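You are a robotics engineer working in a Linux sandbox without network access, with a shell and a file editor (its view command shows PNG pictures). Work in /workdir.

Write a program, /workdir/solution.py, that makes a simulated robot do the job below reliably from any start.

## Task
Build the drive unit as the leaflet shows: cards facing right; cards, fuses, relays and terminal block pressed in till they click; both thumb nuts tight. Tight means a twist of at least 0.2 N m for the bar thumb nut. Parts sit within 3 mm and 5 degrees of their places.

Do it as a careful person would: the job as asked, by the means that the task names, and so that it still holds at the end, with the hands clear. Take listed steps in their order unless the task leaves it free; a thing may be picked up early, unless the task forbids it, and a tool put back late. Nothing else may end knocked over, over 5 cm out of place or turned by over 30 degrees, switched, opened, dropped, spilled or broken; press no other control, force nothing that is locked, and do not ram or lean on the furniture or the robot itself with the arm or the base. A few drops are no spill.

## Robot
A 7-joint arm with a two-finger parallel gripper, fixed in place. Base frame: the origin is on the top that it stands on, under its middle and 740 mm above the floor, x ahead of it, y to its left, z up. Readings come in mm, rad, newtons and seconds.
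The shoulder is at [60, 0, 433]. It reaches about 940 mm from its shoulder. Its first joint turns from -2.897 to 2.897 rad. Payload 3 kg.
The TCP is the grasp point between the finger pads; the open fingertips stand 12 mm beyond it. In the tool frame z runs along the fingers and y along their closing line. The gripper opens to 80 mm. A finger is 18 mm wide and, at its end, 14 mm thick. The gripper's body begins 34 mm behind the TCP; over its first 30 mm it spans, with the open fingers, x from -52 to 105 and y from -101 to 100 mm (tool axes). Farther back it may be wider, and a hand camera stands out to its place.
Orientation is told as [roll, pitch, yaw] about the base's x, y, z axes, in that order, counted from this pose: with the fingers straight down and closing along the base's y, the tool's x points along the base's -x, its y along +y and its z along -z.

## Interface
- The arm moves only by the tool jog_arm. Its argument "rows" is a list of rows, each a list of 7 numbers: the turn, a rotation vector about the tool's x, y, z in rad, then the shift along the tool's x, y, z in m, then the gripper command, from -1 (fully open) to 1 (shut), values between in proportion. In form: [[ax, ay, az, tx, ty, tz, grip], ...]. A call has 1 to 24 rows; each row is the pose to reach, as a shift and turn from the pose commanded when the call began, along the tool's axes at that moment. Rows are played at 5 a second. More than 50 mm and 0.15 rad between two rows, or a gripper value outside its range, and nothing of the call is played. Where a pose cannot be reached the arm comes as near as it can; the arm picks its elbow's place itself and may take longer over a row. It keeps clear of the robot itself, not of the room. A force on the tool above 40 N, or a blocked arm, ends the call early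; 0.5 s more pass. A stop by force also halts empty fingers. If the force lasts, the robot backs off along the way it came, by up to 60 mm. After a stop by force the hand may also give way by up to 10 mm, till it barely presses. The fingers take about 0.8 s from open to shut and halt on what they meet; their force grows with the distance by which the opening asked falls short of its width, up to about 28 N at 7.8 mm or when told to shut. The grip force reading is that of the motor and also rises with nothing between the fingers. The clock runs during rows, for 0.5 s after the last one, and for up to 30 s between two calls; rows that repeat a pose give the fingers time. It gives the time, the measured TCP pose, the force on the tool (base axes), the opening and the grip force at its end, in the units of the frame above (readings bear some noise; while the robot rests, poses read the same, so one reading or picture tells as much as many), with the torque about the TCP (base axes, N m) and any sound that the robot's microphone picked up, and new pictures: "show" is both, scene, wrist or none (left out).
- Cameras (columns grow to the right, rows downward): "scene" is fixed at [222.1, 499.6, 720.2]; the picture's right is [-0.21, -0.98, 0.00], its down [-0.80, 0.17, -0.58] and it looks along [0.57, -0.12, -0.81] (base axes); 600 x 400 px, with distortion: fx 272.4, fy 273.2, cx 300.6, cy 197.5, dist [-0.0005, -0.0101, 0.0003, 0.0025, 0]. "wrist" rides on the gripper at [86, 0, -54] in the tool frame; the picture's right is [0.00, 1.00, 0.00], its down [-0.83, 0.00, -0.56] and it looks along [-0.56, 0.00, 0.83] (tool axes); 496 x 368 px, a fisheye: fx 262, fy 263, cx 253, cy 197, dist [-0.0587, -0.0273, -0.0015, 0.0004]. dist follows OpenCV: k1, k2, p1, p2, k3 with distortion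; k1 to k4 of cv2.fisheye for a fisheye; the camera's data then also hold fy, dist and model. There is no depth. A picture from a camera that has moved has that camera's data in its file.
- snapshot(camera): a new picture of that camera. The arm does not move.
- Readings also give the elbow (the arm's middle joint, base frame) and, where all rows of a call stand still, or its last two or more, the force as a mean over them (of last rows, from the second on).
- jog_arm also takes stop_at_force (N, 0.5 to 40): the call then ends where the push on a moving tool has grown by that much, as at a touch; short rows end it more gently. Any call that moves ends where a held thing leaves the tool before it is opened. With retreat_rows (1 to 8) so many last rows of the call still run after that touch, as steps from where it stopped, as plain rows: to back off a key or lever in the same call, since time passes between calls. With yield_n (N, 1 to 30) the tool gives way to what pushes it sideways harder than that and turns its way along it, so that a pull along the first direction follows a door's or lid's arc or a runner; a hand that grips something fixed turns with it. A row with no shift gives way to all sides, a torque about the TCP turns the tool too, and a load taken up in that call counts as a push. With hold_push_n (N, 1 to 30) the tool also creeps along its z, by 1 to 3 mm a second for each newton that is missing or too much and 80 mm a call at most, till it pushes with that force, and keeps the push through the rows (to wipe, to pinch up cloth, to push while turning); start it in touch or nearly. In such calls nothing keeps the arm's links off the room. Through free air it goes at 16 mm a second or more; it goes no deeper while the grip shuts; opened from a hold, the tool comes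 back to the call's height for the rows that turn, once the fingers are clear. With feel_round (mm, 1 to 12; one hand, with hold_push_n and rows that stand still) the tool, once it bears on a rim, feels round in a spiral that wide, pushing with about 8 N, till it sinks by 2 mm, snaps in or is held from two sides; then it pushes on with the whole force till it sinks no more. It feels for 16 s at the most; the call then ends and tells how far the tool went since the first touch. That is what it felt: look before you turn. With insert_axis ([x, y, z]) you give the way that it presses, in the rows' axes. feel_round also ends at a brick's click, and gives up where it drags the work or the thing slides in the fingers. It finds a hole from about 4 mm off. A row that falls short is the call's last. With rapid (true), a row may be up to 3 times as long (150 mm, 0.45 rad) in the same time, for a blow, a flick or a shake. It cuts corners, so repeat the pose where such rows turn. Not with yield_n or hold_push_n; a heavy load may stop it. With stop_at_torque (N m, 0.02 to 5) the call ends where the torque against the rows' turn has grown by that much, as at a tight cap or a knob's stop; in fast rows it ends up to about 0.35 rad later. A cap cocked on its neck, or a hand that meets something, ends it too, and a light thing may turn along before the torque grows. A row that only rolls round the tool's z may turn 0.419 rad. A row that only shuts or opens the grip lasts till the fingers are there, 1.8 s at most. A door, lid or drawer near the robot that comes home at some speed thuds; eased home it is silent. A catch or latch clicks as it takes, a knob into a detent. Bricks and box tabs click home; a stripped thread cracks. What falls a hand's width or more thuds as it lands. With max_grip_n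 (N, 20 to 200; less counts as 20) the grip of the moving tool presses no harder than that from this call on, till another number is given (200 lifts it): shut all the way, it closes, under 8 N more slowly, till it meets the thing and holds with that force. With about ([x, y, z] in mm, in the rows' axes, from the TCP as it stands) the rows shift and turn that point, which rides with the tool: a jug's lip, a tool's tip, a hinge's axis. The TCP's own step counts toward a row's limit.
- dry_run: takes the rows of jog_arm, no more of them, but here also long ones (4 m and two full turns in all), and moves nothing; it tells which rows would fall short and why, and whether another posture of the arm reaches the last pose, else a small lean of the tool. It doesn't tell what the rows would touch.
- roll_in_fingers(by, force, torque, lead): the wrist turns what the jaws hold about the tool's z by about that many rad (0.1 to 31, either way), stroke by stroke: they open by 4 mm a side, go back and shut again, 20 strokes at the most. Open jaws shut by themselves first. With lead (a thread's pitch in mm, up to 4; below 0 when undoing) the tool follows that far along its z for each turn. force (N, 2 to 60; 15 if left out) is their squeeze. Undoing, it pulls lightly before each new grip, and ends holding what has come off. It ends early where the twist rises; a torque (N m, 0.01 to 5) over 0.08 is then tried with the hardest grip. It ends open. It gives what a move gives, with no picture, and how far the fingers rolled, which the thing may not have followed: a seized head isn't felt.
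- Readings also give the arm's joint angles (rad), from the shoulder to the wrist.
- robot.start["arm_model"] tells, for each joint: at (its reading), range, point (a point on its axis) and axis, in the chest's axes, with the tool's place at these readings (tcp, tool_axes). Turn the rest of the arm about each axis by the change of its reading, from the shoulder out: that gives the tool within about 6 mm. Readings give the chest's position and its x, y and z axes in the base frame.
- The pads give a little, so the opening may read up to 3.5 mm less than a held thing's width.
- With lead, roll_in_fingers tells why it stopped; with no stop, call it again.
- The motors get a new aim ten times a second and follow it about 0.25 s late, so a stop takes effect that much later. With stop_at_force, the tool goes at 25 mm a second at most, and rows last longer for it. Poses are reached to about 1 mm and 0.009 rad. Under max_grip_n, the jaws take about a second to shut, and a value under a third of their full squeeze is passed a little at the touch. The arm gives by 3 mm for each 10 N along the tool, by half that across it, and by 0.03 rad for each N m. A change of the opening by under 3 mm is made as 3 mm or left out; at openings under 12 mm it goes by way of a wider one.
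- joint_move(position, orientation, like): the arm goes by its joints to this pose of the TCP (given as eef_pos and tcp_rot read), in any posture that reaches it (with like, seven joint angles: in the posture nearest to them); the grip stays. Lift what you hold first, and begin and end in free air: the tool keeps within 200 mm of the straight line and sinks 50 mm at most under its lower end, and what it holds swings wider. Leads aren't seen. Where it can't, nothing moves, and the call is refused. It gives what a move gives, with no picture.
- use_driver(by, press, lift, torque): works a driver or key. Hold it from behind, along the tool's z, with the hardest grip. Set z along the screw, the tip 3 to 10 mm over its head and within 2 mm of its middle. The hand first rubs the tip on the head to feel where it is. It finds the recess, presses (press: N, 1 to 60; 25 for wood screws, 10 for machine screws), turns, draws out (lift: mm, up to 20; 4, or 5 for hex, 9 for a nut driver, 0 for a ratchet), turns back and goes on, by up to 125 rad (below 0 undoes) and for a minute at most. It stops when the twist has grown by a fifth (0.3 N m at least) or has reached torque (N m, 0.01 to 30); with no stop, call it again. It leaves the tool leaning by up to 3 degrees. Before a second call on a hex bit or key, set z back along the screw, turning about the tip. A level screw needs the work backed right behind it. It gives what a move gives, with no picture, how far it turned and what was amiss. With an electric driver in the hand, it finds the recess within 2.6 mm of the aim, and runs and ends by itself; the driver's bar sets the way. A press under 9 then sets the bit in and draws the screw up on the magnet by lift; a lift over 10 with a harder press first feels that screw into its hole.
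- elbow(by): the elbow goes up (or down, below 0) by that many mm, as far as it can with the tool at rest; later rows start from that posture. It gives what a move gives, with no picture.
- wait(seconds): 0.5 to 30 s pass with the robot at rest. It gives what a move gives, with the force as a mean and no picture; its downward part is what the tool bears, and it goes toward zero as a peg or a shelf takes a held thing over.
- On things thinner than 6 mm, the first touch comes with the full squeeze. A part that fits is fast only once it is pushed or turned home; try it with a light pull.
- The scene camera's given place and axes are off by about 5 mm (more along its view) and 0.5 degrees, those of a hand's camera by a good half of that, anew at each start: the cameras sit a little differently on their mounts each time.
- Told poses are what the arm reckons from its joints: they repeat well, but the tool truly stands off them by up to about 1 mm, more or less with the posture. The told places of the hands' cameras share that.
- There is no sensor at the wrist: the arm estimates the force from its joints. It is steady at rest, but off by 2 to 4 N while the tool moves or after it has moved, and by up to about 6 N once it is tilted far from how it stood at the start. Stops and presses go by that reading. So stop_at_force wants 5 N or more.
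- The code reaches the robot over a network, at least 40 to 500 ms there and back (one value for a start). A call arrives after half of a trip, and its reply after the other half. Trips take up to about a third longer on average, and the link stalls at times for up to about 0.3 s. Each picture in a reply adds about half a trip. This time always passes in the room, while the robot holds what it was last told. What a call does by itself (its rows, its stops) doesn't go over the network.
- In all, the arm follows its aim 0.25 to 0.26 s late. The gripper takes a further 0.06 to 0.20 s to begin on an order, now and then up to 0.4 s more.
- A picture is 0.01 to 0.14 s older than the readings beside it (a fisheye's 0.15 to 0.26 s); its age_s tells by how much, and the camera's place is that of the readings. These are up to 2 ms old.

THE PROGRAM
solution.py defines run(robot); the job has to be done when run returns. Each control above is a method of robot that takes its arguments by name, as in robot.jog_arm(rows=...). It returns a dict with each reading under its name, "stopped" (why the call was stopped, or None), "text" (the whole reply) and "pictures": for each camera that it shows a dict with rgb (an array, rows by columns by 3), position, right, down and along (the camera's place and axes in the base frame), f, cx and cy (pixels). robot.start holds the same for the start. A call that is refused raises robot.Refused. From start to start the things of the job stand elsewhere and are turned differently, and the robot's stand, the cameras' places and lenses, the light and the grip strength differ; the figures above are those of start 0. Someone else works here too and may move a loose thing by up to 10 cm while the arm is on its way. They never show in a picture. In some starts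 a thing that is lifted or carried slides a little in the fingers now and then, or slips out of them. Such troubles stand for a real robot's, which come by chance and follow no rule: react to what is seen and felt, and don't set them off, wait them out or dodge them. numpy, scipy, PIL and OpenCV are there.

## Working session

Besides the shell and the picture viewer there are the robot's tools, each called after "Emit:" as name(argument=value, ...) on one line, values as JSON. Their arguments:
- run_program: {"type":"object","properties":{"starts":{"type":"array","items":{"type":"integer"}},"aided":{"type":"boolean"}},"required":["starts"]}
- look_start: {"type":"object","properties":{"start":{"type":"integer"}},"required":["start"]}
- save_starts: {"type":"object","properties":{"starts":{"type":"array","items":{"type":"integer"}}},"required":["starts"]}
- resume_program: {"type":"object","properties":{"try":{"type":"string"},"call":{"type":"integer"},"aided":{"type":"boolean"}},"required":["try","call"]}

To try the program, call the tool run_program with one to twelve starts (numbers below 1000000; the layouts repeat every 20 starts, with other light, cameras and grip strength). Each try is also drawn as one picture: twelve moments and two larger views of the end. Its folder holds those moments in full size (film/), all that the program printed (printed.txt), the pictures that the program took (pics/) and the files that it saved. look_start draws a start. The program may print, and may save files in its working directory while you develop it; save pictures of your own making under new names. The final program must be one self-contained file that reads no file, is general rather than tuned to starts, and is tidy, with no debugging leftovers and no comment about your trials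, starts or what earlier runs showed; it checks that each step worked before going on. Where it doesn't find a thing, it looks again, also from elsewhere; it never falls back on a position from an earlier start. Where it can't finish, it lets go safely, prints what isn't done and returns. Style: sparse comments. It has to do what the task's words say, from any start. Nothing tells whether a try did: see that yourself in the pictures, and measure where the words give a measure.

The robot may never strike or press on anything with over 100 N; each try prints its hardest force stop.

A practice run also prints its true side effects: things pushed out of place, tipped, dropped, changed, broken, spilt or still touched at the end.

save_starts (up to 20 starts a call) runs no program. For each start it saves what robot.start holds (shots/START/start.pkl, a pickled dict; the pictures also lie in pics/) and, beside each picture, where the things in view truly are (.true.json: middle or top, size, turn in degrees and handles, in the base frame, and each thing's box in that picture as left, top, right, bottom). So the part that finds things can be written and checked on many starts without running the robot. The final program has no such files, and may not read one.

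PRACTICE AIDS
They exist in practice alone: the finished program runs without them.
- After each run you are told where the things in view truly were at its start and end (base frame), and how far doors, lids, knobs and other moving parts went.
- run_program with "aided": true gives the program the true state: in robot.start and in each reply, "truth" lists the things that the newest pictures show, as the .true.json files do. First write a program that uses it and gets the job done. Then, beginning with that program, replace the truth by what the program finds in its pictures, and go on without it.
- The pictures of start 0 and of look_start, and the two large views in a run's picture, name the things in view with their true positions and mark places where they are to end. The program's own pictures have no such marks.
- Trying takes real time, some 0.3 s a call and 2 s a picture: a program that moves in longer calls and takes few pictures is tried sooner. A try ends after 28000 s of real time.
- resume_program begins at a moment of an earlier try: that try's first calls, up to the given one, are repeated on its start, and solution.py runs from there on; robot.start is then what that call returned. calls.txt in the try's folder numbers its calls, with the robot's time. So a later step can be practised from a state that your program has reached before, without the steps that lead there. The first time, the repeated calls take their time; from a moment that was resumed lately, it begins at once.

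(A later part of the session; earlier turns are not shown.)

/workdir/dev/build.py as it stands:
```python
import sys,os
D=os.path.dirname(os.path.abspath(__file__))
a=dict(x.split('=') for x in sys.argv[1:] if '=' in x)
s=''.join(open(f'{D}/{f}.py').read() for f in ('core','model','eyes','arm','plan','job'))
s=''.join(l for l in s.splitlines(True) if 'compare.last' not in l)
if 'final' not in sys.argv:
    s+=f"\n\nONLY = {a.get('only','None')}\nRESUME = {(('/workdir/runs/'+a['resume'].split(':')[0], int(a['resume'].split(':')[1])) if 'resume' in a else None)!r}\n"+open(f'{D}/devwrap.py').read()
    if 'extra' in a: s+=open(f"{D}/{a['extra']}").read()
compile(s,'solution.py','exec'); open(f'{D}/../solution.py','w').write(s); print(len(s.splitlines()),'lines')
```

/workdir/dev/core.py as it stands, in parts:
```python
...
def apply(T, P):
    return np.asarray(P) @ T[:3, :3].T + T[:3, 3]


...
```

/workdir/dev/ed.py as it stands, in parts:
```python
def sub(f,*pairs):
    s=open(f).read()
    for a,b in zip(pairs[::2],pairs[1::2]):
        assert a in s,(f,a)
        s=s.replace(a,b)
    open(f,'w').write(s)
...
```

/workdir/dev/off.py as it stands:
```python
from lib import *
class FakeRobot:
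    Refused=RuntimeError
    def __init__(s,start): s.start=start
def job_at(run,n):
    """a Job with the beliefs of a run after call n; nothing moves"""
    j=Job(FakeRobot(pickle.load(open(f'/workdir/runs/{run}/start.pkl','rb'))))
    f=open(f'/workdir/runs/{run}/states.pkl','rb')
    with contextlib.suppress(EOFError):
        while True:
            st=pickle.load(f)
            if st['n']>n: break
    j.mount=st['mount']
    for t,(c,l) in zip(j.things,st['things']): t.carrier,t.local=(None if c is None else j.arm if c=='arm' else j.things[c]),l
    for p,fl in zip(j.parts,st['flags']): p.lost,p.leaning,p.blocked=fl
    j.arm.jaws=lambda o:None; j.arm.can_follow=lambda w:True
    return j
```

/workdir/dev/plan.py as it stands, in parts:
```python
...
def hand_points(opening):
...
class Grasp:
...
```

```bash
cd /workdir/dev; cat eyes.py arm.py; cat q27.py; diff old/plan_022.py plan.py
```

```text
# ---------------------------------------------------------------- seeing

def hand_mask(opening):
    half = opening / 2
    return ([Solid((-11, 11), sorted((j * (half - 1), j * (half + 19))), (-12, 14), 'mask') for j in SIDES]
            + [Solid((-13, 13), sorted((j * (half + 1), j * (half + 29))), (-40, -4), 'mask') for j in SIDES]
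            + [Solid((-30, 24), (-104, 104), (-60, -33), 'mask')])


class View:
    """A picture, the true pose of its camera, and the hand as it stands in it."""

    def __init__(self, picture, lens, mount=np.eye(4), hand=None):
        self.rgb, self.lens, self.hand = picture['rgb'], lens, hand
        self.camera = frame(picture['position'])
        self.camera[:3, :3] = Rotation.from_matrix(np.c_[picture['right'], picture['down'], picture['along']]).as_matrix()
        self.camera = self.camera @ mount

    def bodies(self, things):
        return [(thing.solids, inv(self.camera) @ thing.pose) for thing in things + [self.hand] if thing]

    def match(self, things, scale, window):
        return Match(self.lens, self.rgb, self.bodies(things), scale, window)

    def window(self, things, border):
        points = np.vstack([apply(inv(self.camera) @ thing.pose, thing.hull) for thing in things])
        uv = self.lens.project(points)
        return np.r_[uv.min(0) - border, uv.max(0) + border]


class Doubt:
    """A thing is expected at its present pose, within `spread` (mm, rad) along `axes`; level ones by default."""

    def __init__(self, thing, spread, axes=None):
        self.thing, self.expected = thing, thing.local
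        A = adjoint(inv(frame(thing.pose[:3, 3]) if axes is None else axes) @ thing.pose)
        self.information = A.T @ np.diag(np.array(spread, float) ** -2) @ A
        if isinstance(thing, Part) and thing.kind.round_about is not None:
            self.information[3 + thing.kind.round_about, 3 + thing.kind.round_about] += 1e7

    @property
    def shift(self):
        return twist_of(inv(self.expected) @ self.thing.local)


def fit(views, things, doubts, scales):
    """Moves the doubted things, coarse to fine, till they match the pictures; returns the information gained."""
    free = [doubt.thing for doubt in doubts]
    prior = block_diag(*(doubt.information for doubt in doubts))
    movers = [next((t for t in thing.lineage() if t in free), None) for thing in things + [views[0].hand] for _ in thing.solids]
    movers = np.array([[mover is thing for mover in movers] for thing in free])

    def equations(view, scale):
        def motion(points, numbers):
            return np.concatenate([rigid(inv(view.camera) @ thing.pose, points) * moves[numbers, None, None]
                                   for thing, moves in zip(free, movers)], 2)

        return view.match(things, scale, view.window(free, 10 * scale)).equations(motion)

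    for scale in scales:
        for _ in range(7):
            H, g = map(sum, zip(*(equations(view, scale) for view in views)))
            step = np.linalg.solve(H + prior, g - prior @ np.concatenate([doubt.shift for doubt in doubts]))
            before = [thing.pose for thing in free]
            for thing, pose, twist in zip(free, before, step.reshape(-1, 6)):
                thing.pose = pose @ moved(twist)
            if max(thing.distance(pose) for thing, pose in zip(free, before)) < .12 * scale ** 1.5:
                break
    return H


def support(view, others, thing, poses=None):
    """For each pose: the share of what the other things leave unexplained that the thing explains."""
    trials = [Thing(thing.name, thing.solids, None, pose) for pose in poses or [thing.pose]]
    window = view.window(trials, 12)
    scale = 1 if np.prod(window[2:] - window[:2]) < 70 ** 2 else 2
    matches = [view.match(others + extra, scale, window) for extra in [[]] + [[trial] for trial in trials]]
    shown = np.uint8(sum(match.depth < matches[0].depth for match in matches) > 0)[::2, ::2]
    region = cv2.dilate(shown, np.ones((7, 7), np.uint8)) & (sum(match.masked for match in matches) == 0)[::2, ::2]
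    if region.sum() < 100:
        return np.zeros(len(trials))
    without, *left = (np.sqrt(match.misfit(*np.nonzero(region)) + .005).mean() for match in matches)
    return 1 - np.array(left) / without


# Colours in good light, in a picture whose kit board is on the whole USUAL_BOARD.
USUAL_BOARD = (85, 100, 106)
PAINTS = {'board': (96, 113, 121), 'wood': (154, 122, 83), 'steel': (135, 142, 140), 'grey': (62, 70, 75),
          'black': (13, 14, 15), 'beige': (200, 194, 170), 'brass': (155, 120, 24), 'yellow': (255, 200, 12),
          'orange': (175, 84, 14), 'deck': (18, 47, 27), 'green': (24, 105, 47), 'card': (26, 85, 42),
          'blue': (14, 32, 78), 'red': (175, 30, 23), 'mask': (0, 0, 0)}
PAINT_NUMBER = {name: k for k, name in enumerate(PAINTS)}
TONES = (88, 96, 18)


def tone(rgb):
    """Numbers colours by their tint and brightness."""
    red, green, blue = np.moveaxis(np.log(np.maximum(rgb, 0) + 12), -1, 0)
    steps = 25 * (red - green) + 40, 25 * (blue - green) + 65, (red + green + blue) / .6 - 12
    return np.ravel_multi_index(np.array(steps, int), TONES, 'clip')


@functools.lru_cache(None)
def palette(cast, exposure):
    """How often each paint shows as each tone, in shade and glare, with colour cast and exposure that uncertain."""
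    random = np.random.default_rng(0)
    normal, lit = random.normal(size=(40000, 8)), random.random((40000, 1))
    table = []
    for name, rgb in PAINTS.items():
        shade, gloss = (.35, -8) if name in ('board', 'wood') else (1.6, -5.8)
        light = np.exp(exposure * normal[:, :1]) * lit ** shade * ((np.array(rgb) / 255) ** 2.2 + np.exp(gloss + 2 * normal[:, 1:2]))
        seen = 255 * np.minimum(light, 1) ** (1 / 2.2) * (1 + cast * normal[:, 2:5]) + 1.5 * normal[:, 5:]
        counts = np.bincount(tone(seen), minlength=np.prod(TONES)).reshape(TONES)
        table.append(ndimage.gaussian_filter(counts / len(seen), (.7, .7, 1)).ravel())
    return np.float32(table)


def surface(things, paints=PAINTS, count=240):
    """Points, normals and paints spread over what shows of things, in the first one's frame."""
    random = np.random.default_rng(0)
    placed = [(solid, inv(things[0].pose) @ thing.pose) for thing in things for solid in thing.solids]
    rows = []
    for solid, pose in placed:
        size = solid.hi - solid.lo
        faces = size.prod() / size
        axis = random.choice(3, 200, p=faces / faces.sum())
        normal = np.eye(3)[axis] * random.choice(SIDES, (200, 1))
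        unit = np.where(normal != 0, normal, random.uniform(-1, 1, (200, 3)))
        if solid.axis is not None:
            across = np.arange(3) != solid.axis
            unit[:, across] *= (abs(unit[:, across]).max(1) / np.linalg.norm(unit[:, across], axis=1))[:, None]
            normal = np.where((axis == solid.axis)[:, None], normal, unit * across)
        rows.append(np.c_[apply(pose, solid.lo + size * (unit + 1) / 2), normal @ pose[:3, :3].T,
                          np.full((200, 2), (PAINT_NUMBER[solid.paint], faces.sum()))])
    rows = np.vstack(rows)
    for (solid, pose), reach in itertools.product(placed, (.5, 5)):
        probe = apply(inv(pose), rows[:, :3] + reach * rows[:, 3:6])
        rows = rows[~((probe > solid.lo) & (probe < solid.hi)).all(1)]
    paint = rows[:, 6].astype(int)
    share = rows[:, 7] / np.bincount(paint, rows[:, 7])[paint] ** .7 * np.isin(paint, [PAINT_NUMBER[p] for p in paints])
    chosen = random.choice(len(rows), count, p=share / share.sum())
    return rows[chosen, :3], rows[chosen, 3:6], paint[chosen]


class Evidence:
    """For each paint and pixel: how much better that paint explains it than the known things do."""

    def __init__(self, view, known):
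        self.view = view
        height, width = (n // 2 for n in view.lens.shape)
        bodies = view.bodies(known)
        depth, label, rays = render(view.lens, bodies, 4, np.array([0, 0, width // 2, height // 2]))
        paints = [PAINT_NUMBER['wood']] + [PAINT_NUMBER[solid.paint] for solids, _ in bodies for solid in solids]
        expected = np.array(paints)[label // 8]
        self.depth = np.where((expected == PAINT_NUMBER['mask']) | (rays[2] < np.cos(1.02)), 0, depth)

        image = cv2.resize(view.rgb, (width, height), interpolation=cv2.INTER_AREA).astype(np.float32)
        board = (expected == PAINT_NUMBER['board']) & (self.depth > 0)
        measured = board.sum() > 1000
        if measured:
            match = palette(.025, .3)[:, tone(image * USUAL_BOARD / np.median(image[board], 0))]
        else:
            match = palette(.07, .8)[:, tone(image)]
        rival = np.where(cv2.erode(np.uint8(board), np.ones((3, 3))), 3e-5, 2e-4)
        rival = np.maximum(rival, match[PAINT_NUMBER['steel']] * (expected == PAINT_NUMBER['wood']) * measured)
        for number in np.unique(expected):
            rival = np.maximum(rival, match[number] * cv2.dilate(np.uint8(expected == number), np.ones((3, 3))))
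        self.gain = np.float32(np.clip(np.log((match + 2e-5) / rival), -2, 2))

    def likeness(self, thing):
        """How well the thing's colours show where it is thought to be (up to 2)."""
        gain, shown = self.weigh(thing.pose[None], *surface([thing]))
        return gain[0] / max(shown[0], 5)

    def weigh(self, poses, points, normals, paints):
        """For each pose: the gain summed over its visible surface, and the amount of that surface."""
        poses = (inv(self.view.camera) @ poses).astype(np.float32)
        turn = poses[:, :3, :3].transpose(0, 2, 1)
        seen = points.astype(np.float32) @ turn + poses[:, None, :3, 3]
        far = np.linalg.norm(seen, axis=2)
        u, v = np.moveaxis(self.view.lens.project(seen) / 2 + .25, 2, 0).astype(int)
        inside = (u >= 0) & (v >= 0) & (u < self.depth.shape[1]) & (v < self.depth.shape[0])
        u, v = u * inside, v * inside
        facing = np.maximum(-(seen * (normals.astype(np.float32) @ turn)).sum(2) / far, 0)
        facing *= inside & (far < self.depth[v, u] + 4)
        return (facing * self.gain[paints, v, u]).sum(1), facing.sum(1)


def search(evidence, cloud, poses, jitter, settle=lambda poses: poses):
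    """The pose that the evidence favours, bred from many rough ones, and how well it fits (up to 2)."""
    random = np.random.default_rng(len(poses))
    for generation in range(12):
        poses = settle(poses)
        sample = [a[:80] for a in cloud] if generation < 2 else cloud
        gain, shown = sum(np.array(e.weigh(poses, *sample)) for e in evidence)
        order = np.argsort(-gain)
        best, quality = poses[order[0]], gain[order[0]] / max(shown[order[0]], 5)
        kept = poses[order[:max(30, 400 >> generation)]]
        poses = np.repeat(kept, 1600 // len(kept) if generation < 3 else 20, 0)
        twist = random.normal(size=(len(poses), 6)) * jitter * .8 ** generation * random.random((len(poses), 1))
        poses[:, :3, :3] = Rotation.from_rotvec(twist[:, 3:]).as_matrix() @ poses[:, :3, :3]
        poses[:, :3, 3] += twist[:, :3]
        poses = np.concatenate([kept, poses])
    return best, quality


def scatter(middle, radius, count, stances=(np.eye(4),)):
    """Poses strewn round a point, turned any way about the vertical."""
    random = np.random.default_rng(count)
    poses = np.tile(np.eye(4), (count, 1, 1))
    yaw = Rotation.from_rotvec(np.outer(random.uniform(-np.pi, np.pi, count), (0, 0, 1))).as_matrix()
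    poses[:, :3, :3] = yaw @ np.array(stances)[random.integers(len(stances), size=count), :3, :3]
    poses[:, :3, 3] = middle + random.uniform(-radius, radius, (count, 3)) * (1, 1, 0)
    return poses


def sweep(evidence, relief, part, centre, radius, stances, passed=()):
    """The likeliest resting pose of a part near a point, but not at the points already passed over."""
    def settle(poses):
        for point in passed:
            poses = poses[np.linalg.norm((poses @ np.r_[part.middle, 1])[:, :2] - point[:2], axis=1) > 25]
        return relief.settle(poses, part.hull)

    poses = scatter(centre, radius, 3000 + int(1.3 * radius ** 2), stances)
    poses[:, :3, 3] -= poses[:, :3, :3] @ part.middle
    return search(evidence, surface([part]), poses, (6, 6, 0, 0, 0, .4), settle)


# ---------------------------------------------------------------- the arm

class Trouble(Exception):
    """A step did not go as planned; looking and trying again may mend it."""


def unfolded(pose):
    """A tool pose as position, lean from straight down, and yaw within the last joint's range."""
    axis = np.cross((0, 0, -1), pose[:3, 2])
    lean = axis * np.arccos(np.clip(-pose[2, 2], -1, 1)) / (np.linalg.norm(axis) + 1e-12)
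    level = frame(turn=-lean) @ pose @ DOWN
    middle = np.arctan2(pose[1, 3], pose[0, 3] - 60) + np.pi / 4
    return np.r_[pose[:3, 3], lean, middle + (np.arctan2(level[1, 0], level[0, 0]) - middle + np.pi) % (2 * np.pi) - np.pi]


def folded(values):
    return frame(values[:3], values[3:6]) @ at(yaw=values[6]) @ DOWN


def between(start, goal, step, turn):
    a, b = unfolded(start), unfolded(goal)
    count = int(max(np.linalg.norm((b - a)[:3]) / step, np.linalg.norm((b - a)[3:6]) / turn + abs(b - a)[6] / turn))
    return [folded(values) for values in np.linspace(a, b, count + 2)]


class Arm:
    def __init__(self, robot):
        self.robot, self.reply = robot, robot.start
        self.opening = self.reply['grip_width']
        self.clicked = False
        model = self.reply['arm_model']
        chest = np.array(self.reply['chest position'])
        self.zero = np.array(model['at'])
        self.low, self.high = np.array(model['range']).T
        self.low[3:5], self.high[4] = (.7, -1.3), 1.3  # elbow not stretched, wrist not turned over
        self.axes = np.array(model['axis']) / np.linalg.norm(model['axis'], axis=1, keepdims=True)
        self.pivots = model['point'] + chest
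        self.tool = frame(model['tcp'] + chest, Rotation.from_matrix(np.transpose(model['tool_axes'])).as_rotvec())

    @property
    def pose(self):
        return frame(self.reply['eef_pos'], Rotation.from_euler('xyz', self.reply['tcp_rot']).as_rotvec()) @ DOWN

    @property
    def push(self):
        return self.reply['ft_force'][2]

    @property
    def width(self):
        return self.reply['grip_width']

    @property
    def wrist(self):
        return self.reply['joint angles'][6]

    @property
    def grip(self):
        return float(np.clip(1 - self.opening / 40, -1, 1))

    def ask(self, control, **arguments):
        try:
            return getattr(self.robot, control)(**arguments)
        except self.robot.Refused as refusal:
            raise Trouble(f'a move was refused ({refusal})') from None

    def call(self, control, **arguments):
        self.reply = self.ask(control, **arguments)
        self.clicked |= 'snap' in self.reply['text'] or 'click' in self.reply['text']
        stopped = self.reply['stopped'] or ''
        if 'left the tool' in stopped:
            raise Trouble('it slipped out of the fingers')
        if 'passed its limit' in stopped or 'blocked' in stopped:
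            raise Trouble('the hand met something')
        return self.reply

    def forward(self, joints):
        """Tool poses and Jacobians (lengths in units of 300 mm) for rows of joint angles."""
        T, axes, pivots = np.tile(np.eye(4), (len(joints), 1, 1)), [], []
        for axis, pivot, angles in zip(self.axes, self.pivots, (joints - self.zero).T):
            axes.append(T[:, :3, :3] @ axis)
            pivots.append(T[:, :3, :3] @ pivot + T[:, :3, 3])
            turn = np.tile(np.eye(4), (len(joints), 1, 1))
            turn[:, :3, :3] = Rotation.from_rotvec(np.outer(angles, axis)).as_matrix()
            turn[:, :3, 3] = pivot - turn[:, :3, :3] @ pivot
            T = T @ turn
        T = T @ self.tool
        return T, np.concatenate([np.cross(axes, T[:, :3, 3] - pivots) / 300, axes], 2).transpose(1, 2, 0)

    def postures(self, goals):
        """Elbow-up joint angles for the goals, and how far they stay from a limit (below 0: out of reach)."""
        goals = np.array(goals)
        joints = np.tile((0, .3, 0, 2, 0, .8, 0), (len(goals), 1))
        joints[:, 0] = np.arctan2(goals[:, 1, 3], goals[:, 0, 3] - 60)
        joints[:, 6] = joints[:, 0] - [unfolded(goal)[6] for goal in goals]
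        unwound = np.pi - .2 - abs(joints[:, 6] + np.pi / 4)
        for k in range(30):
            T, J = self.forward(joints)
            miss = np.c_[(goals[:, :3, 3] - T[:, :3, 3]) / 300,
                         Rotation.from_matrix(goals[:, :3, :3] @ T[:, :3, :3].transpose(0, 2, 1)).as_rotvec()]
            ease = (joints * (0, 0, -.4, 0, -.1, 0, 0))[..., None] * (k < 24)
            Jt = J.transpose(0, 2, 1)
            step = (ease + Jt @ np.linalg.solve(J @ Jt + 1e-3 * np.eye(6), miss[..., None] - J @ ease))[..., 0]
            joints = np.clip(joints + step / np.maximum(1, abs(step).max(1, keepdims=True) / .4), self.low, self.high)
        margin = np.c_[joints - self.low, self.high - joints, unwound].min(1)
        return joints, np.where(np.linalg.norm(miss, axis=1) < .003, margin, -1)

    def rows(self, poses):
        twists = [twist_of(inv(self.pose) @ pose) for pose in poses]
        return [[*twist[3:].tolist(), *(twist[:3] / 1000).tolist(), self.grip] for twist in twists]

    def can_follow(self, way):
        way = [way[k] for k in np.unique(np.linspace(0, len(way) - 1, 24).round().astype(int))]
        return 'every row is in reach' in self.ask('dry_run', rows=self.rows(way))['text']

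    def follow(self, way, step=40, **options):
        """Goes through the poses; False if a touch ended the move first."""
        way = [pose for a, b in zip([self.pose] + way, way) for pose in between(a, b, step, .125)[1:]]
        for k in range(0, len(way), 24):
            reply = self.call('jog_arm', rows=self.rows(way[k:k + 24]), **options)
            if 'out of reach' in reply['text']:
                raise Trouble('a pose was out of reach')
            if reply['stopped']:
                return False
        return True

    def gently(self, goal, force=11):
        if not self.follow([goal], 10, stop_at_force=force):
            raise Trouble('the hand touched something')

    def shift(self, vector):
        self.follow([frame(vector) @ self.pose])

    def toward(self, goal):
        """A share of the way to the goal: the joints stick, and a full correction overshoots."""
        return self.pose @ moved(.35 * twist_of(inv(self.pose) @ goal))

    def settle(self, goal, tolerance, points=np.zeros((1, 3))):
        """Corrects till these points of the tool frame are where the goal puts them."""
        for _ in range(5):
            miss = abs(apply(goal, points) - apply(self.pose, points)).max(0)
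            if (miss < (tolerance, tolerance, .9)).all():
                break
            self.follow([goal if miss.max() > 1.8 else self.toward(goal)])

    def roll(self, angle):
        """Turns the hand about its own axis; returns the twist that it then feels."""
        steps = np.linspace(0, angle, int(abs(angle) / .3) + 2)[1:].tolist()
        return self.call('jog_arm', rows=[[0, 0, step, 0, 0, 0, self.grip] for step in steps])['ft_torque'][2]

    def stay(self, **options):
        return self.call('jog_arm', rows=self.rows([self.pose]), **options)

    def jaws(self, opening):
        if opening != self.opening:
            self.opening = opening
            self.stay()

    def straighten(self):
        """Brings a strayed elbow back; for use in free air."""
        (joints,), (margin,) = self.postures([self.pose])
        if margin > 0 and abs(joints - self.reply['joint angles']).max() > .35:
            with contextlib.suppress(Trouble):
                self.call('joint_move', position=self.reply['eef_pos'], orientation=self.reply['tcp_rot'], like=joints.tolist())
"""grasp choice on all layouts, with perturbed beliefs"""
from off import *
import sys
rng=np.random.default_rng(0)
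for run in ('022_start27','022_start22','022_start25','022_start32'):
    j=job_at(run,11); out=[]; t=time.time()
    j.board.local=levelled(j.board.local)
    def pick(p,g): out.append(f"{j.parts.index(p)}{'v' if j.detour else ''}:"+','.join(str(int(x)) for x in Rotation.from_matrix((g.pose @ inv(DOWN))[:3, :3]).as_euler('ZXY', degrees=True).round())+f"/{g.pose[2,3]:.0f}/{j.relief(p).opening(p.pose@g.pose,g.width,10)-g.width}"+('' if j.detour else f"/{j.relief(p).opening(j.chassis.pose@p.seat@g.pose,g.width,6)-g.width}"))
    def down(p,spot): p.local=spot; out.append(str(twist_of(spot)[[0,1,5]].round(1)))
    j.pick=pick; j.set_down=down
    for p in j.parts:
        j.chassis.local=at(*rng.normal(size=2)*1.5,0,rng.normal()*.01)
        try:
            j.fetch(p)
            if j.detour: j.fetch(p)
        except Trouble as e: out.append(f'FAIL {p.name}')
        p.carrier,p.local=j.chassis,p.seat
    print(run,' '.join(out),round(time.time()-t))
4a5,7
> TIGHT = 4
> 
> 
34a38,47
>     def opening(self, tool, width, play):
>         """The width with as much of that play as there is room for."""
>         return width + next((play for play in range(play, TIGHT, -1) if self.room(tool, width + play) > 0), TIGHT)
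> 
>     def clearings(self, radius):
>         """Points on the board, in its frame, with that much bare floor round them."""
>         free = cv2.distanceTransform(np.uint8(abs(self.heights - FLOOR) < 3), cv2.DIST_L2, 3)
>         points = np.mgrid[-325:340:20, -140:130:20, 0:1].reshape(3, -1).T
>         return points[free[points[:, 1] + 380, points[:, 0] + 560] > radius]
> 
87d99
<     cost: float
92,94c104,108
<     """Ways to hold a part, as tool poses in its frame."""
<     pitches = [side * pitch for pitch in (5, 10, 15, 22, 30, 36, 41, 46, 55, 65, 78, 90) for side in SIDES] + [0]
<     found = []
---
>     """Ways to hold a part, as tool poses in its frame, and how awkward each is."""
>     pitches = [side * pitch for pitch in (5, 10, 15, 22, 30, 36, 41, 46, 55, 65, 78, 90, 105, 134) for side in SIDES] + [0]
>     shorts = (0, 1.5, 3, 6)[:3 + (kind.bite > 7)]
>     asides = (0,) if kind.round_about == 2 else (0, 7, -7)
>     found = {}
97,98c111,112
<         for short in (0, 1.5, 3, 6)[:3 + (kind.bite > 7)]:
<             pose = frame((0, 0, kind.grip), turn) @ DOWN @ at(z=kind.bite - short - 12)
---
>         for short, aside in itertools.product(shorts, asides):
>             pose = frame((0, 0, kind.grip), turn) @ DOWN @ at(x=aside, z=kind.bite - short - 12)
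100,103c114,118
<             if apply(pose, hand_points(width))[:, 2].min() > .8 and not any(
<                     ((points > solid.lo - 2) & (points < solid.hi + 2)).all(1).any()
<                     for solid in kind.solids if solid.axis is None):
<                 found.append(Grasp(pose, width, (abs(pitch) + abs(roll)) / 12 + short + rank * (len(kind.jaws) == 2)))
---
>             points = points[abs(points).max(1) < 110]
>             if not any(((points > solid.lo - 2) & (points < solid.hi + 2)).all(1).any()
>                        for solid in kind.solids if solid.axis is None):
>                 cost = (abs(pitch) + abs(roll)) / 12 + short + 1.5 * abs(aside) + rank * (len(kind.jaws) == 2)
>                 found[Grasp(pose, width)] = cost
```

```bash
cd /workdir/dev; export OMP_NUM_THREADS=1 OPENBLAS_NUM_THREADS=1; cat ed.py; python3 - <<'E'
from ed import *
sub('plan.py',"""            points = points[abs(points).max(1) < 110]
""","""            underfoot = apply(pose, hand_points(width))[:, 2].min() < .8
            points = points[abs(points).max(1) < 110]
""")
sub('plan.py',"""                cost = (abs(pitch) + abs(roll)) / 12 + short + 1.5 * abs(aside) + rank * (len(kind.jaws) == 2)
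                found[Grasp(pose, width)] = cost
""","""                lean, spare_jaws = (abs(pitch) + abs(roll)) / 12, rank * (len(kind.jaws) == 2)
                found[Grasp(pose, width)] = lean + short + 1.5 * abs(aside) + spare_jaws + 8 * underfoot
""")
E
python3 build.py; python3 q27.py
```

```text
def sub(f,*pairs):
    s=open(f).read()
    for a,b in zip(pairs[::2],pairs[1::2]):
        assert a in s,(f,a)
        s=s.replace(a,b)
    open(f,'w').write(s)
def cut(f,a,b,new):
    s=open(f).read(); i=s.index(a); j=s.index(b,i) if b else len(s); open(f,'w').write(s[:i]+new+s[j:])
1607 lines
022_start27 0:0,8,0/17/10/6 1:0,8,-10/17/10/6 2:90,0,0/30/10/6 3:90,0,0/36/10/6 4:0,0,0/24/10/6 5:30,0,0/41/10/6 6:180,0,0/43/10/6 7:0,0,36/74/10/6 8:0,0,36/74/10/6 9:0,0,30/74/10/6 10:0,0,22/75/10/6 11:0,0,10/75/10/6 12:0,0,10/75/10/6 13:0,0,0/14/10/6 14v:0,0,-10/18/10 [195.   0.   0.] 14:120,0,0/18/10/6 15v:0,0,-10/18/10 [175.  100.    1.6] 15:0,0,0/18/10/6 28
022_start22 0:0,8,0/15/10/6 1:0,8,0/15/10/6 2:90,0,0/30/10/6 3:90,0,0/36/10/6 4:0,0,0/24/10/6 5:60,0,0/41/10/6 6:180,0,0/43/10/6 7:0,0,36/74/10/6 8:0,0,36/74/10/6 9:0,0,30/74/10/6 10:0,0,22/75/10/6 11:0,0,10/75/10/6 12:0,0,22/75/10/6 13:0,0,0/14/10/6 14v:30,0,-15/18/10 [  -5. -120.    0.] 14:90,0,0/18/10/6 15v:-30,0,-10/18/10 [195.  40.   0.] 15:180,0,0/18/10/6 17
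022_start25 0:0,8,0/17/10/6 1:0,8,-10/17/10/6 2:90,0,0/30/10/6 3:90,0,0/36/10/6 4:0,0,0/24/10/6 5:60,0,0/41/10/6 6:180,0,0/43/10/6 7:0,0,30/74/10/6 8:0,0,30/74/10/6 9:0,0,5/75/10/6 10:0,0,15/75/10/6 11:0,0,10/75/10/6 12:0,0,10/75/10/6 13:0,0,0/14/10/6 14v:0,0,-15/18/10 [195.   0.   0.] 14:120,0,0/18/10/6 15v:-120,0,5/18/10 [195.  60.   0.] 15:0,0,0/18/10/6 17
022_start32 0:0,8,0/17/10/6 1:0,8,-10/17/10/6 2:90,0,0/30/10/6 3:90,0,0/36/10/6 4:0,0,0/24/10/6 5:30,0,0/41/10/6 6:180,0,0/43/10/6 7:0,0,30/74/10/6 8:0,0,30/74/10/6 9:0,0,30/74/10/6 10:0,0,15/75/10/6 11:0,0,10/75/10/6 12:0,0,5/75/10/6 13:0,2,0/15/10/6 14v:-30,0,-15/18/10 [195.   20.    0.8] 14:90,0,0/18/10/6 15v:0,0,-15/18/10 [175.  100.    1.6] 15:0,0,0/18/10/6 17
```

```bash
cd /workdir/dev; cat build.py devwrap.py x3.py x4.py drops.py; ls /workdir /workdir/runs | head -80
```

```text
import sys,os
D=os.path.dirname(os.path.abspath(__file__))
a=dict(x.split('=') for x in sys.argv[1:] if '=' in x)
s=''.join(open(f'{D}/{f}.py').read() for f in ('core','model','eyes','arm','plan','job'))
s=''.join(l for l in s.splitlines(True) if 'compare.last' not in l)
if 'final' not in sys.argv:
    s+=f"\n\nONLY = {a.get('only','None')}\nRESUME = {(('/workdir/runs/'+a['resume'].split(':')[0], int(a['resume'].split(':')[1])) if 'resume' in a else None)!r}\n"+open(f'{D}/devwrap.py').read()
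    if 'extra' in a: s+=open(f"{D}/{a['extra']}").read()
compile(s,'solution.py','exec'); open(f'{D}/../solution.py','w').write(s); print(len(s.splitlines()),'lines')


# ================================================================ DEV ONLY
import pickle, time as _time, os, sys, traceback
np.set_printoptions(suppress=True, precision=2, linewidth=250); _U = np.array([1, 1, 1, 1e3, 1e3, 1e3])
import builtins
_log = open('log.txt', 'w')
def print(*a, **k):
    builtins.print(*a, file=_log, flush=True)
    if len(a) == 1 and not a[0].startswith(('===', ' ')): builtins.print(f'[{_n[0]}]', *a, flush=True)
_n = [0]
_skip = ('time', 'eef_pos', 'tcp_rot', 'ft_force', 'ft_torque', 'grip_width', 'finger_force', 'joint angles', 'elbow', 'chest position', 'chest axes', "joints allow a turn about the tool's z of", 'mean force')
class _Spy:
    def __init__(s, robot): s._r = robot; s.Refused = robot.Refused; s.start = robot.start; s.n = 0; s.job = None; s.t0 = _time.time(); s.log = open('states.pkl', 'wb')
    def __getattr__(s, name):
        def f(**kw):
            s.n += 1; _n[0] = s.n; t = _time.time()
            try: r = getattr(s._r, name)(**kw)
            except s.Refused as e: print(s.n, name, 'REFUSED', e); raise
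            if name == 'dry_run': print(s.n, 'dry', r['text'][:200].replace('\n', '|'), f'{_time.time()-t:.1f}s'); return r
            j = s.job; K = inv(j.chassis.pose); who = [x.name for x in traceback.extract_stack()[:-1] if x.name in vars(Job)]
            extra = '|'.join(l for l in r['text'].split('\n') if l.split(':')[0] not in _skip and 'picture' not in l and 'stops so far' not in l)
            held = [p for p in j.parts if p.carrier is j.arm]; old = j.arm.reply; j.arm.reply = r
            where = ('seat', (twist_of(inv(j.chassis.pose @ held[0].seat) @ held[0].pose) * _U).round(1)) if held else ('tcp', apply(K, r['eef_pos']).round(1))
            print(s.n, f"{r['time']:.0f}s", '.'.join(who[-2:]), name[:4] if name != 'jog_arm' else len(kw['rows']), *where, 'F', (K[:3, :3] @ r['ft_force']).round(1), 'w', r['grip_width'],
                  *(['q', np.round(r['joint angles'], 1)] if who and who[-1] in ('go', 'withdraw') else []), *(['T', np.round(r['ft_torque'], 2)] if 'tighten' in who else []), extra[:330], flush=True)
            T = [t for t in r.get('truth', []) if 'centre' in t]
            if who and who[-1] in ('tighten', 'run_down') and T: t = min(T, key=lambda t: np.linalg.norm(np.subtract(t['centre'], r['eef_pos']))); print('   nut', t['centre'], t['yaw'])
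            if who and who[-1] in ('recover', 'look') and ('recover' in who or 'hunt' in who) and T: print('   truth', [(t['name'], t['centre'], t['yaw'], t.get('tilt')) for t in T if min(np.linalg.norm(apply(p.pose, p.hull.mean(0)) - t['centre']) for p in j.parts) > 12])
            j.arm.reply = old; pickle.dump(dict(_state(j), n=s.n), s.log); s.log.flush()
            return r
        return f
def _all(j): return [j.board, j.chassis, *j.parts]
def _state(j): return dict(flags=[(p.lost, p.leaning, p.blocked) for p in j.parts], mount=j.mount, things=[('arm' if t.carrier is j.arm else _all(j).index(t.carrier) if t.carrier else None, t.local) for t in _all(j)], opening=j.arm.opening, grasp=j.grasp and (j.grasp.pose, j.grasp.width), doubt=j.grip_doubt and (_all(j).index(j.grip_doubt.thing), j.grip_doubt.expected, j.grip_doubt.information))
_likeness = Evidence.likeness
def likeness(*a):
    r = _likeness(*a)
    if sys._getframe(1).f_code.co_name == 'confirm': print('   colour', round(r, 2))
    return r
Evidence.likeness = likeness
_look, _fit, _support, _choose = Job.look, fit, support, Job.choose_grasp
def look(j):
    v = _look(j); s = j.arm.robot; r = j.arm.reply
    pickle.dump(dict(pic=r['pictures']['wrist'], r={k: x for k, x in r.items() if k != 'pictures'}, state=_state(j), who=[x.name for x in traceback.extract_stack() if x.name in vars(Job)]), open(f'v{s.n:04d}.pkl', 'wb')); return v
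def fit(view, things, doubts, scales):
    t = _time.time(); H = _fit(view, things, doubts, scales)
    if len(view) > 1: return H
    print('   fit', *[f'{d.thing.name} {(d.shift * _U).round(1)}' for d in doubts], f'{_time.time()-t:.1f}s'); return H
def support(view, others, thing, *a):
    r = _support(view, others, thing, *a); print('   like', thing.name, (r * 100).round().astype(int)); return r
def choose(j, part, *a, **k):
    g = _choose(j, part, *a, **k); print('   grasp', g and (Rotation.from_matrix((g.pose @ inv(DOWN))[:3, :3]).as_euler('ZXY', degrees=True).round(), g.pose[:3, 3].round(1), g.width)); return g
Job.look, Job.choose_grasp = look, choose
_init, _install, _find, _cal = Job.__init__, Job.install, Job.find_kit, Job.calibrate
def init(j, robot):
    _init(j, robot); robot.job = j
def find(j):
    if not RESUME: return _find(j)
    st = _resumed(); j.mount = st['mount']; j.arm.opening = st['opening']; j.arm.robot.n = st['n']
    for t, (c, l) in zip(_all(j), st['things']): t.carrier, t.local = (None if c is None else j.arm if c == 'arm' else _all(j)[c]), l
    for p, f in zip(j.parts, st.get('flags', ())): p.lost, p.leaning, p.blocked = f
    if st['grasp']:
        j.grasp = Grasp(*st['grasp']); j.grip_doubt = Doubt(_all(j)[st['doubt'][0]], np.ones(6)); j.grip_doubt.expected, j.grip_doubt.information = st['doubt'][1:]
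    if 'experiment' in globals(): experiment(j); raise Trouble('experiment over')
def _resumed():
    f = open(RESUME[0] + '/states.pkl', 'rb'); last = None
    with contextlib.suppress(EOFError):
        while True:
            st = pickle.load(f)
            if st['n'] > RESUME[1]: return dict(st, n=RESUME[1], opening=last["opening"])
            last = st
    return last
def cal(j):
    if not RESUME: _cal(j); print('MOUNT', twist_of(j.mount) * _U, 'board', twist_of(j.board.pose))
def install(j, part):
    k = j.parts.index(part); s = j.arm.robot
    if part.carrier is j.chassis and not (RESUME and 'again' in globals() and k == again) or ONLY and k not in ONLY: part.skipped = True; return True
    print(f'=== part {k} {part.name} call {s.n} real {_time.time()-s.t0:.0f}s cpu {_time.process_time():.0f}s')
    j.arm.robot.skip = False
    r = _install(j, part)
    if not r: print(f'FAILED {k}')
    return r
_withdraw = Job.withdraw
def withdraw(j):
    if j.arm.robot.__dict__.get('last') != j.arm.robot.n: _withdraw(j)
    j.arm.robot.last = j.arm.robot.n
Job.__init__, Job.install, Job.find_kit, Job.calibrate, Job.withdraw = init, install, find, cal, withdraw
_run = run
def run(robot):
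    s = _Spy(robot)
    if RESUME: s.start = dict(pickle.load(open(RESUME[0] + '/start.pkl', 'rb')), **{k: v for k, v in robot.start.items() if k not in ('pictures', 'arm_model')}); s.last = RESUME[1]
    pickle.dump(s.start, open('start.pkl', 'wb'))
    _run(s); print(f'END real {_time.time()-s.t0:.0f}s cpu {_time.process_time():.0f}s')
    sys.stdout.flush()

# drop each listed part once at a row of its carry
_align, _inst2 = Job.align, Job.install
_done = set()
def align(j, part, base, place, entry):
    k = j.parts.index(part); a = j.arm
    if k in DROPS and k not in _done:
        _done.add(k)
        way = j.route(j.relief(part), a.pose, base.pose @ place @ at(z=entry + 50) @ inv(part.local), part, j.grasp)
        way = [pose for p, q in zip([a.pose] + way, way) for pose in between(p, q, 40, .125)[1:]]
        n = DROPS[k] if DROPS[k] >= 1 else int(DROPS[k] * len(way)); n = min(n, len(way) - 1)
        if n > 20: a.follow(way[:n - 20]); way = way[n - 20:]; n = 20
        rows = a.rows(way[:n + 2])
        for r in rows[n:]: r[6] = 1 - (j.grasp.width + 8) / 40
        a.call('jog_arm', rows=rows); a.stay(); print(f'DROP {k} {part.name} at row {n} of {len(way)}')
        raise Trouble('it slipped out of the fingers')
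    return _align(j, part, base, place, entry)
def install2(j, part):
    r = _inst2(j, part); k = j.parts.index(part)
    if not r and k not in _failed: _failed.add(k); return False
    return True
_failed = set()
Job.align, Job.install = align, install2
_run2 = run
def run(robot):
    global DROPS
    import zlib
    r = np.random.default_rng(zlib.crc32(robot.start['pictures']['scene']['rgb'].tobytes()))
    DROPS = {k: MODE(r) for k in WHICH}
    _run2(robot)

WHICH=[0,2,3,5,6,10,14]; MODE=lambda r:int(r.integers(1,4))

# drop each listed part once at a row of its carry
_align, _inst2 = Job.align, Job.install
_done = set()
def align(j, part, base, place, entry):
    k = j.parts.index(part); a = j.arm
    if k in DROPS and k not in _done:
        _done.add(k)
        way = j.route(j.relief(part), a.pose, base.pose @ place @ at(z=entry + 50) @ inv(part.local), part, j.grasp)
        way = [pose for p, q in zip([a.pose] + way, way) for pose in between(p, q, 40, .125)[1:]]
        n = DROPS[k] if DROPS[k] >= 1 else int(DROPS[k] * len(way)); n = min(n, len(way) - 1)
        if n > 20: a.follow(way[:n - 20]); way = way[n - 20:]; n = 20
        rows = a.rows(way[:n + 2])
        for r in rows[n:]: r[6] = 1 - (j.grasp.width + 8) / 40
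        a.call('jog_arm', rows=rows); a.stay(); print(f'DROP {k} {part.name} at row {n} of {len(way)}')
        raise Trouble('it slipped out of the fingers')
    return _align(j, part, base, place, entry)
def install2(j, part):
    r = _inst2(j, part); k = j.parts.index(part)
    if not r and k not in _failed: _failed.add(k); return False
    return True
_failed = set()
Job.align, Job.install = align, install2
_run2 = run
def run(robot):
    global DROPS
    import zlib
    r = np.random.default_rng(zlib.crc32(robot.start['pictures']['scene']['rgb'].tobytes()))
    DROPS = {k: MODE(r) for k in WHICH}
    _run2(robot)
import re,sys,glob,collections
for f in sorted(sum((glob.glob(f'/workdir/runs/{p}*/log.txt') for p in sys.argv[1:]),[])):
    print(f[14:-8]); txt=open(f).read()
    for sec in txt.split('=== part ')[1:]:
        k=sec.split()[0]; out=[]; last='0'
        for l in sec.split('\n'):
            if re.match(r'\d+ ',l): last=l.split()[0]
            if l.startswith('DROP'): out.append(f'@{last} drop '+l.split('row ')[1].replace(' of ','/'))
            elif l.startswith('   hunted'): out.append('H'+re.sub(r'\s+',' ',l[l.rindex('['):]))
            elif re.match(r'[a-z ]+: ',l) and not (out and 'drop' in out[-1]): out.append(l.split(': ')[1].split(';')[0].replace('no grasp was found','nograsp'))
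            elif l.startswith('FAILED'): out.append('FAILED')
        o=[]
        for x in out:
            if o and o[-1][0]==x: o[-1][1]+=1
            else: o.append([x,1])
        if o: print(' ',k,sec.split()[1][:5],' | '.join(x+(f' x{n}' if n>1 else '') for x,n in o)[:330])
/workdir:
dev
pics
runs
shots
solution.py
start0

/workdir/runs:
002_start7
003_start11
004_start11
005_start5
006_start16
007_start2
008_start5
009_start5
010_start2
011_start2
012_start0
013_start1
014_start1
015_start0
015_start2
016_start0
016_start12
016_start2
016_start5
017_start5
018_start10
018_start12
018_start14
018_start15
018_start3
018_start4
019_start1
019_start11
019_start12
019_start13
019_start14
019_start17
019_start18
019_start5
019_start6
019_start7
019_start8
019_start9
020_start0
020_start13
020_start18
020_start19
020_start8
020_start9
021_start12
021_start2
021_start3
021_start5
022_start21
022_start22
022_start23
022_start25
022_start27
022_start28
022_start32
022_start34
023_start40
023_start42
023_start45
```

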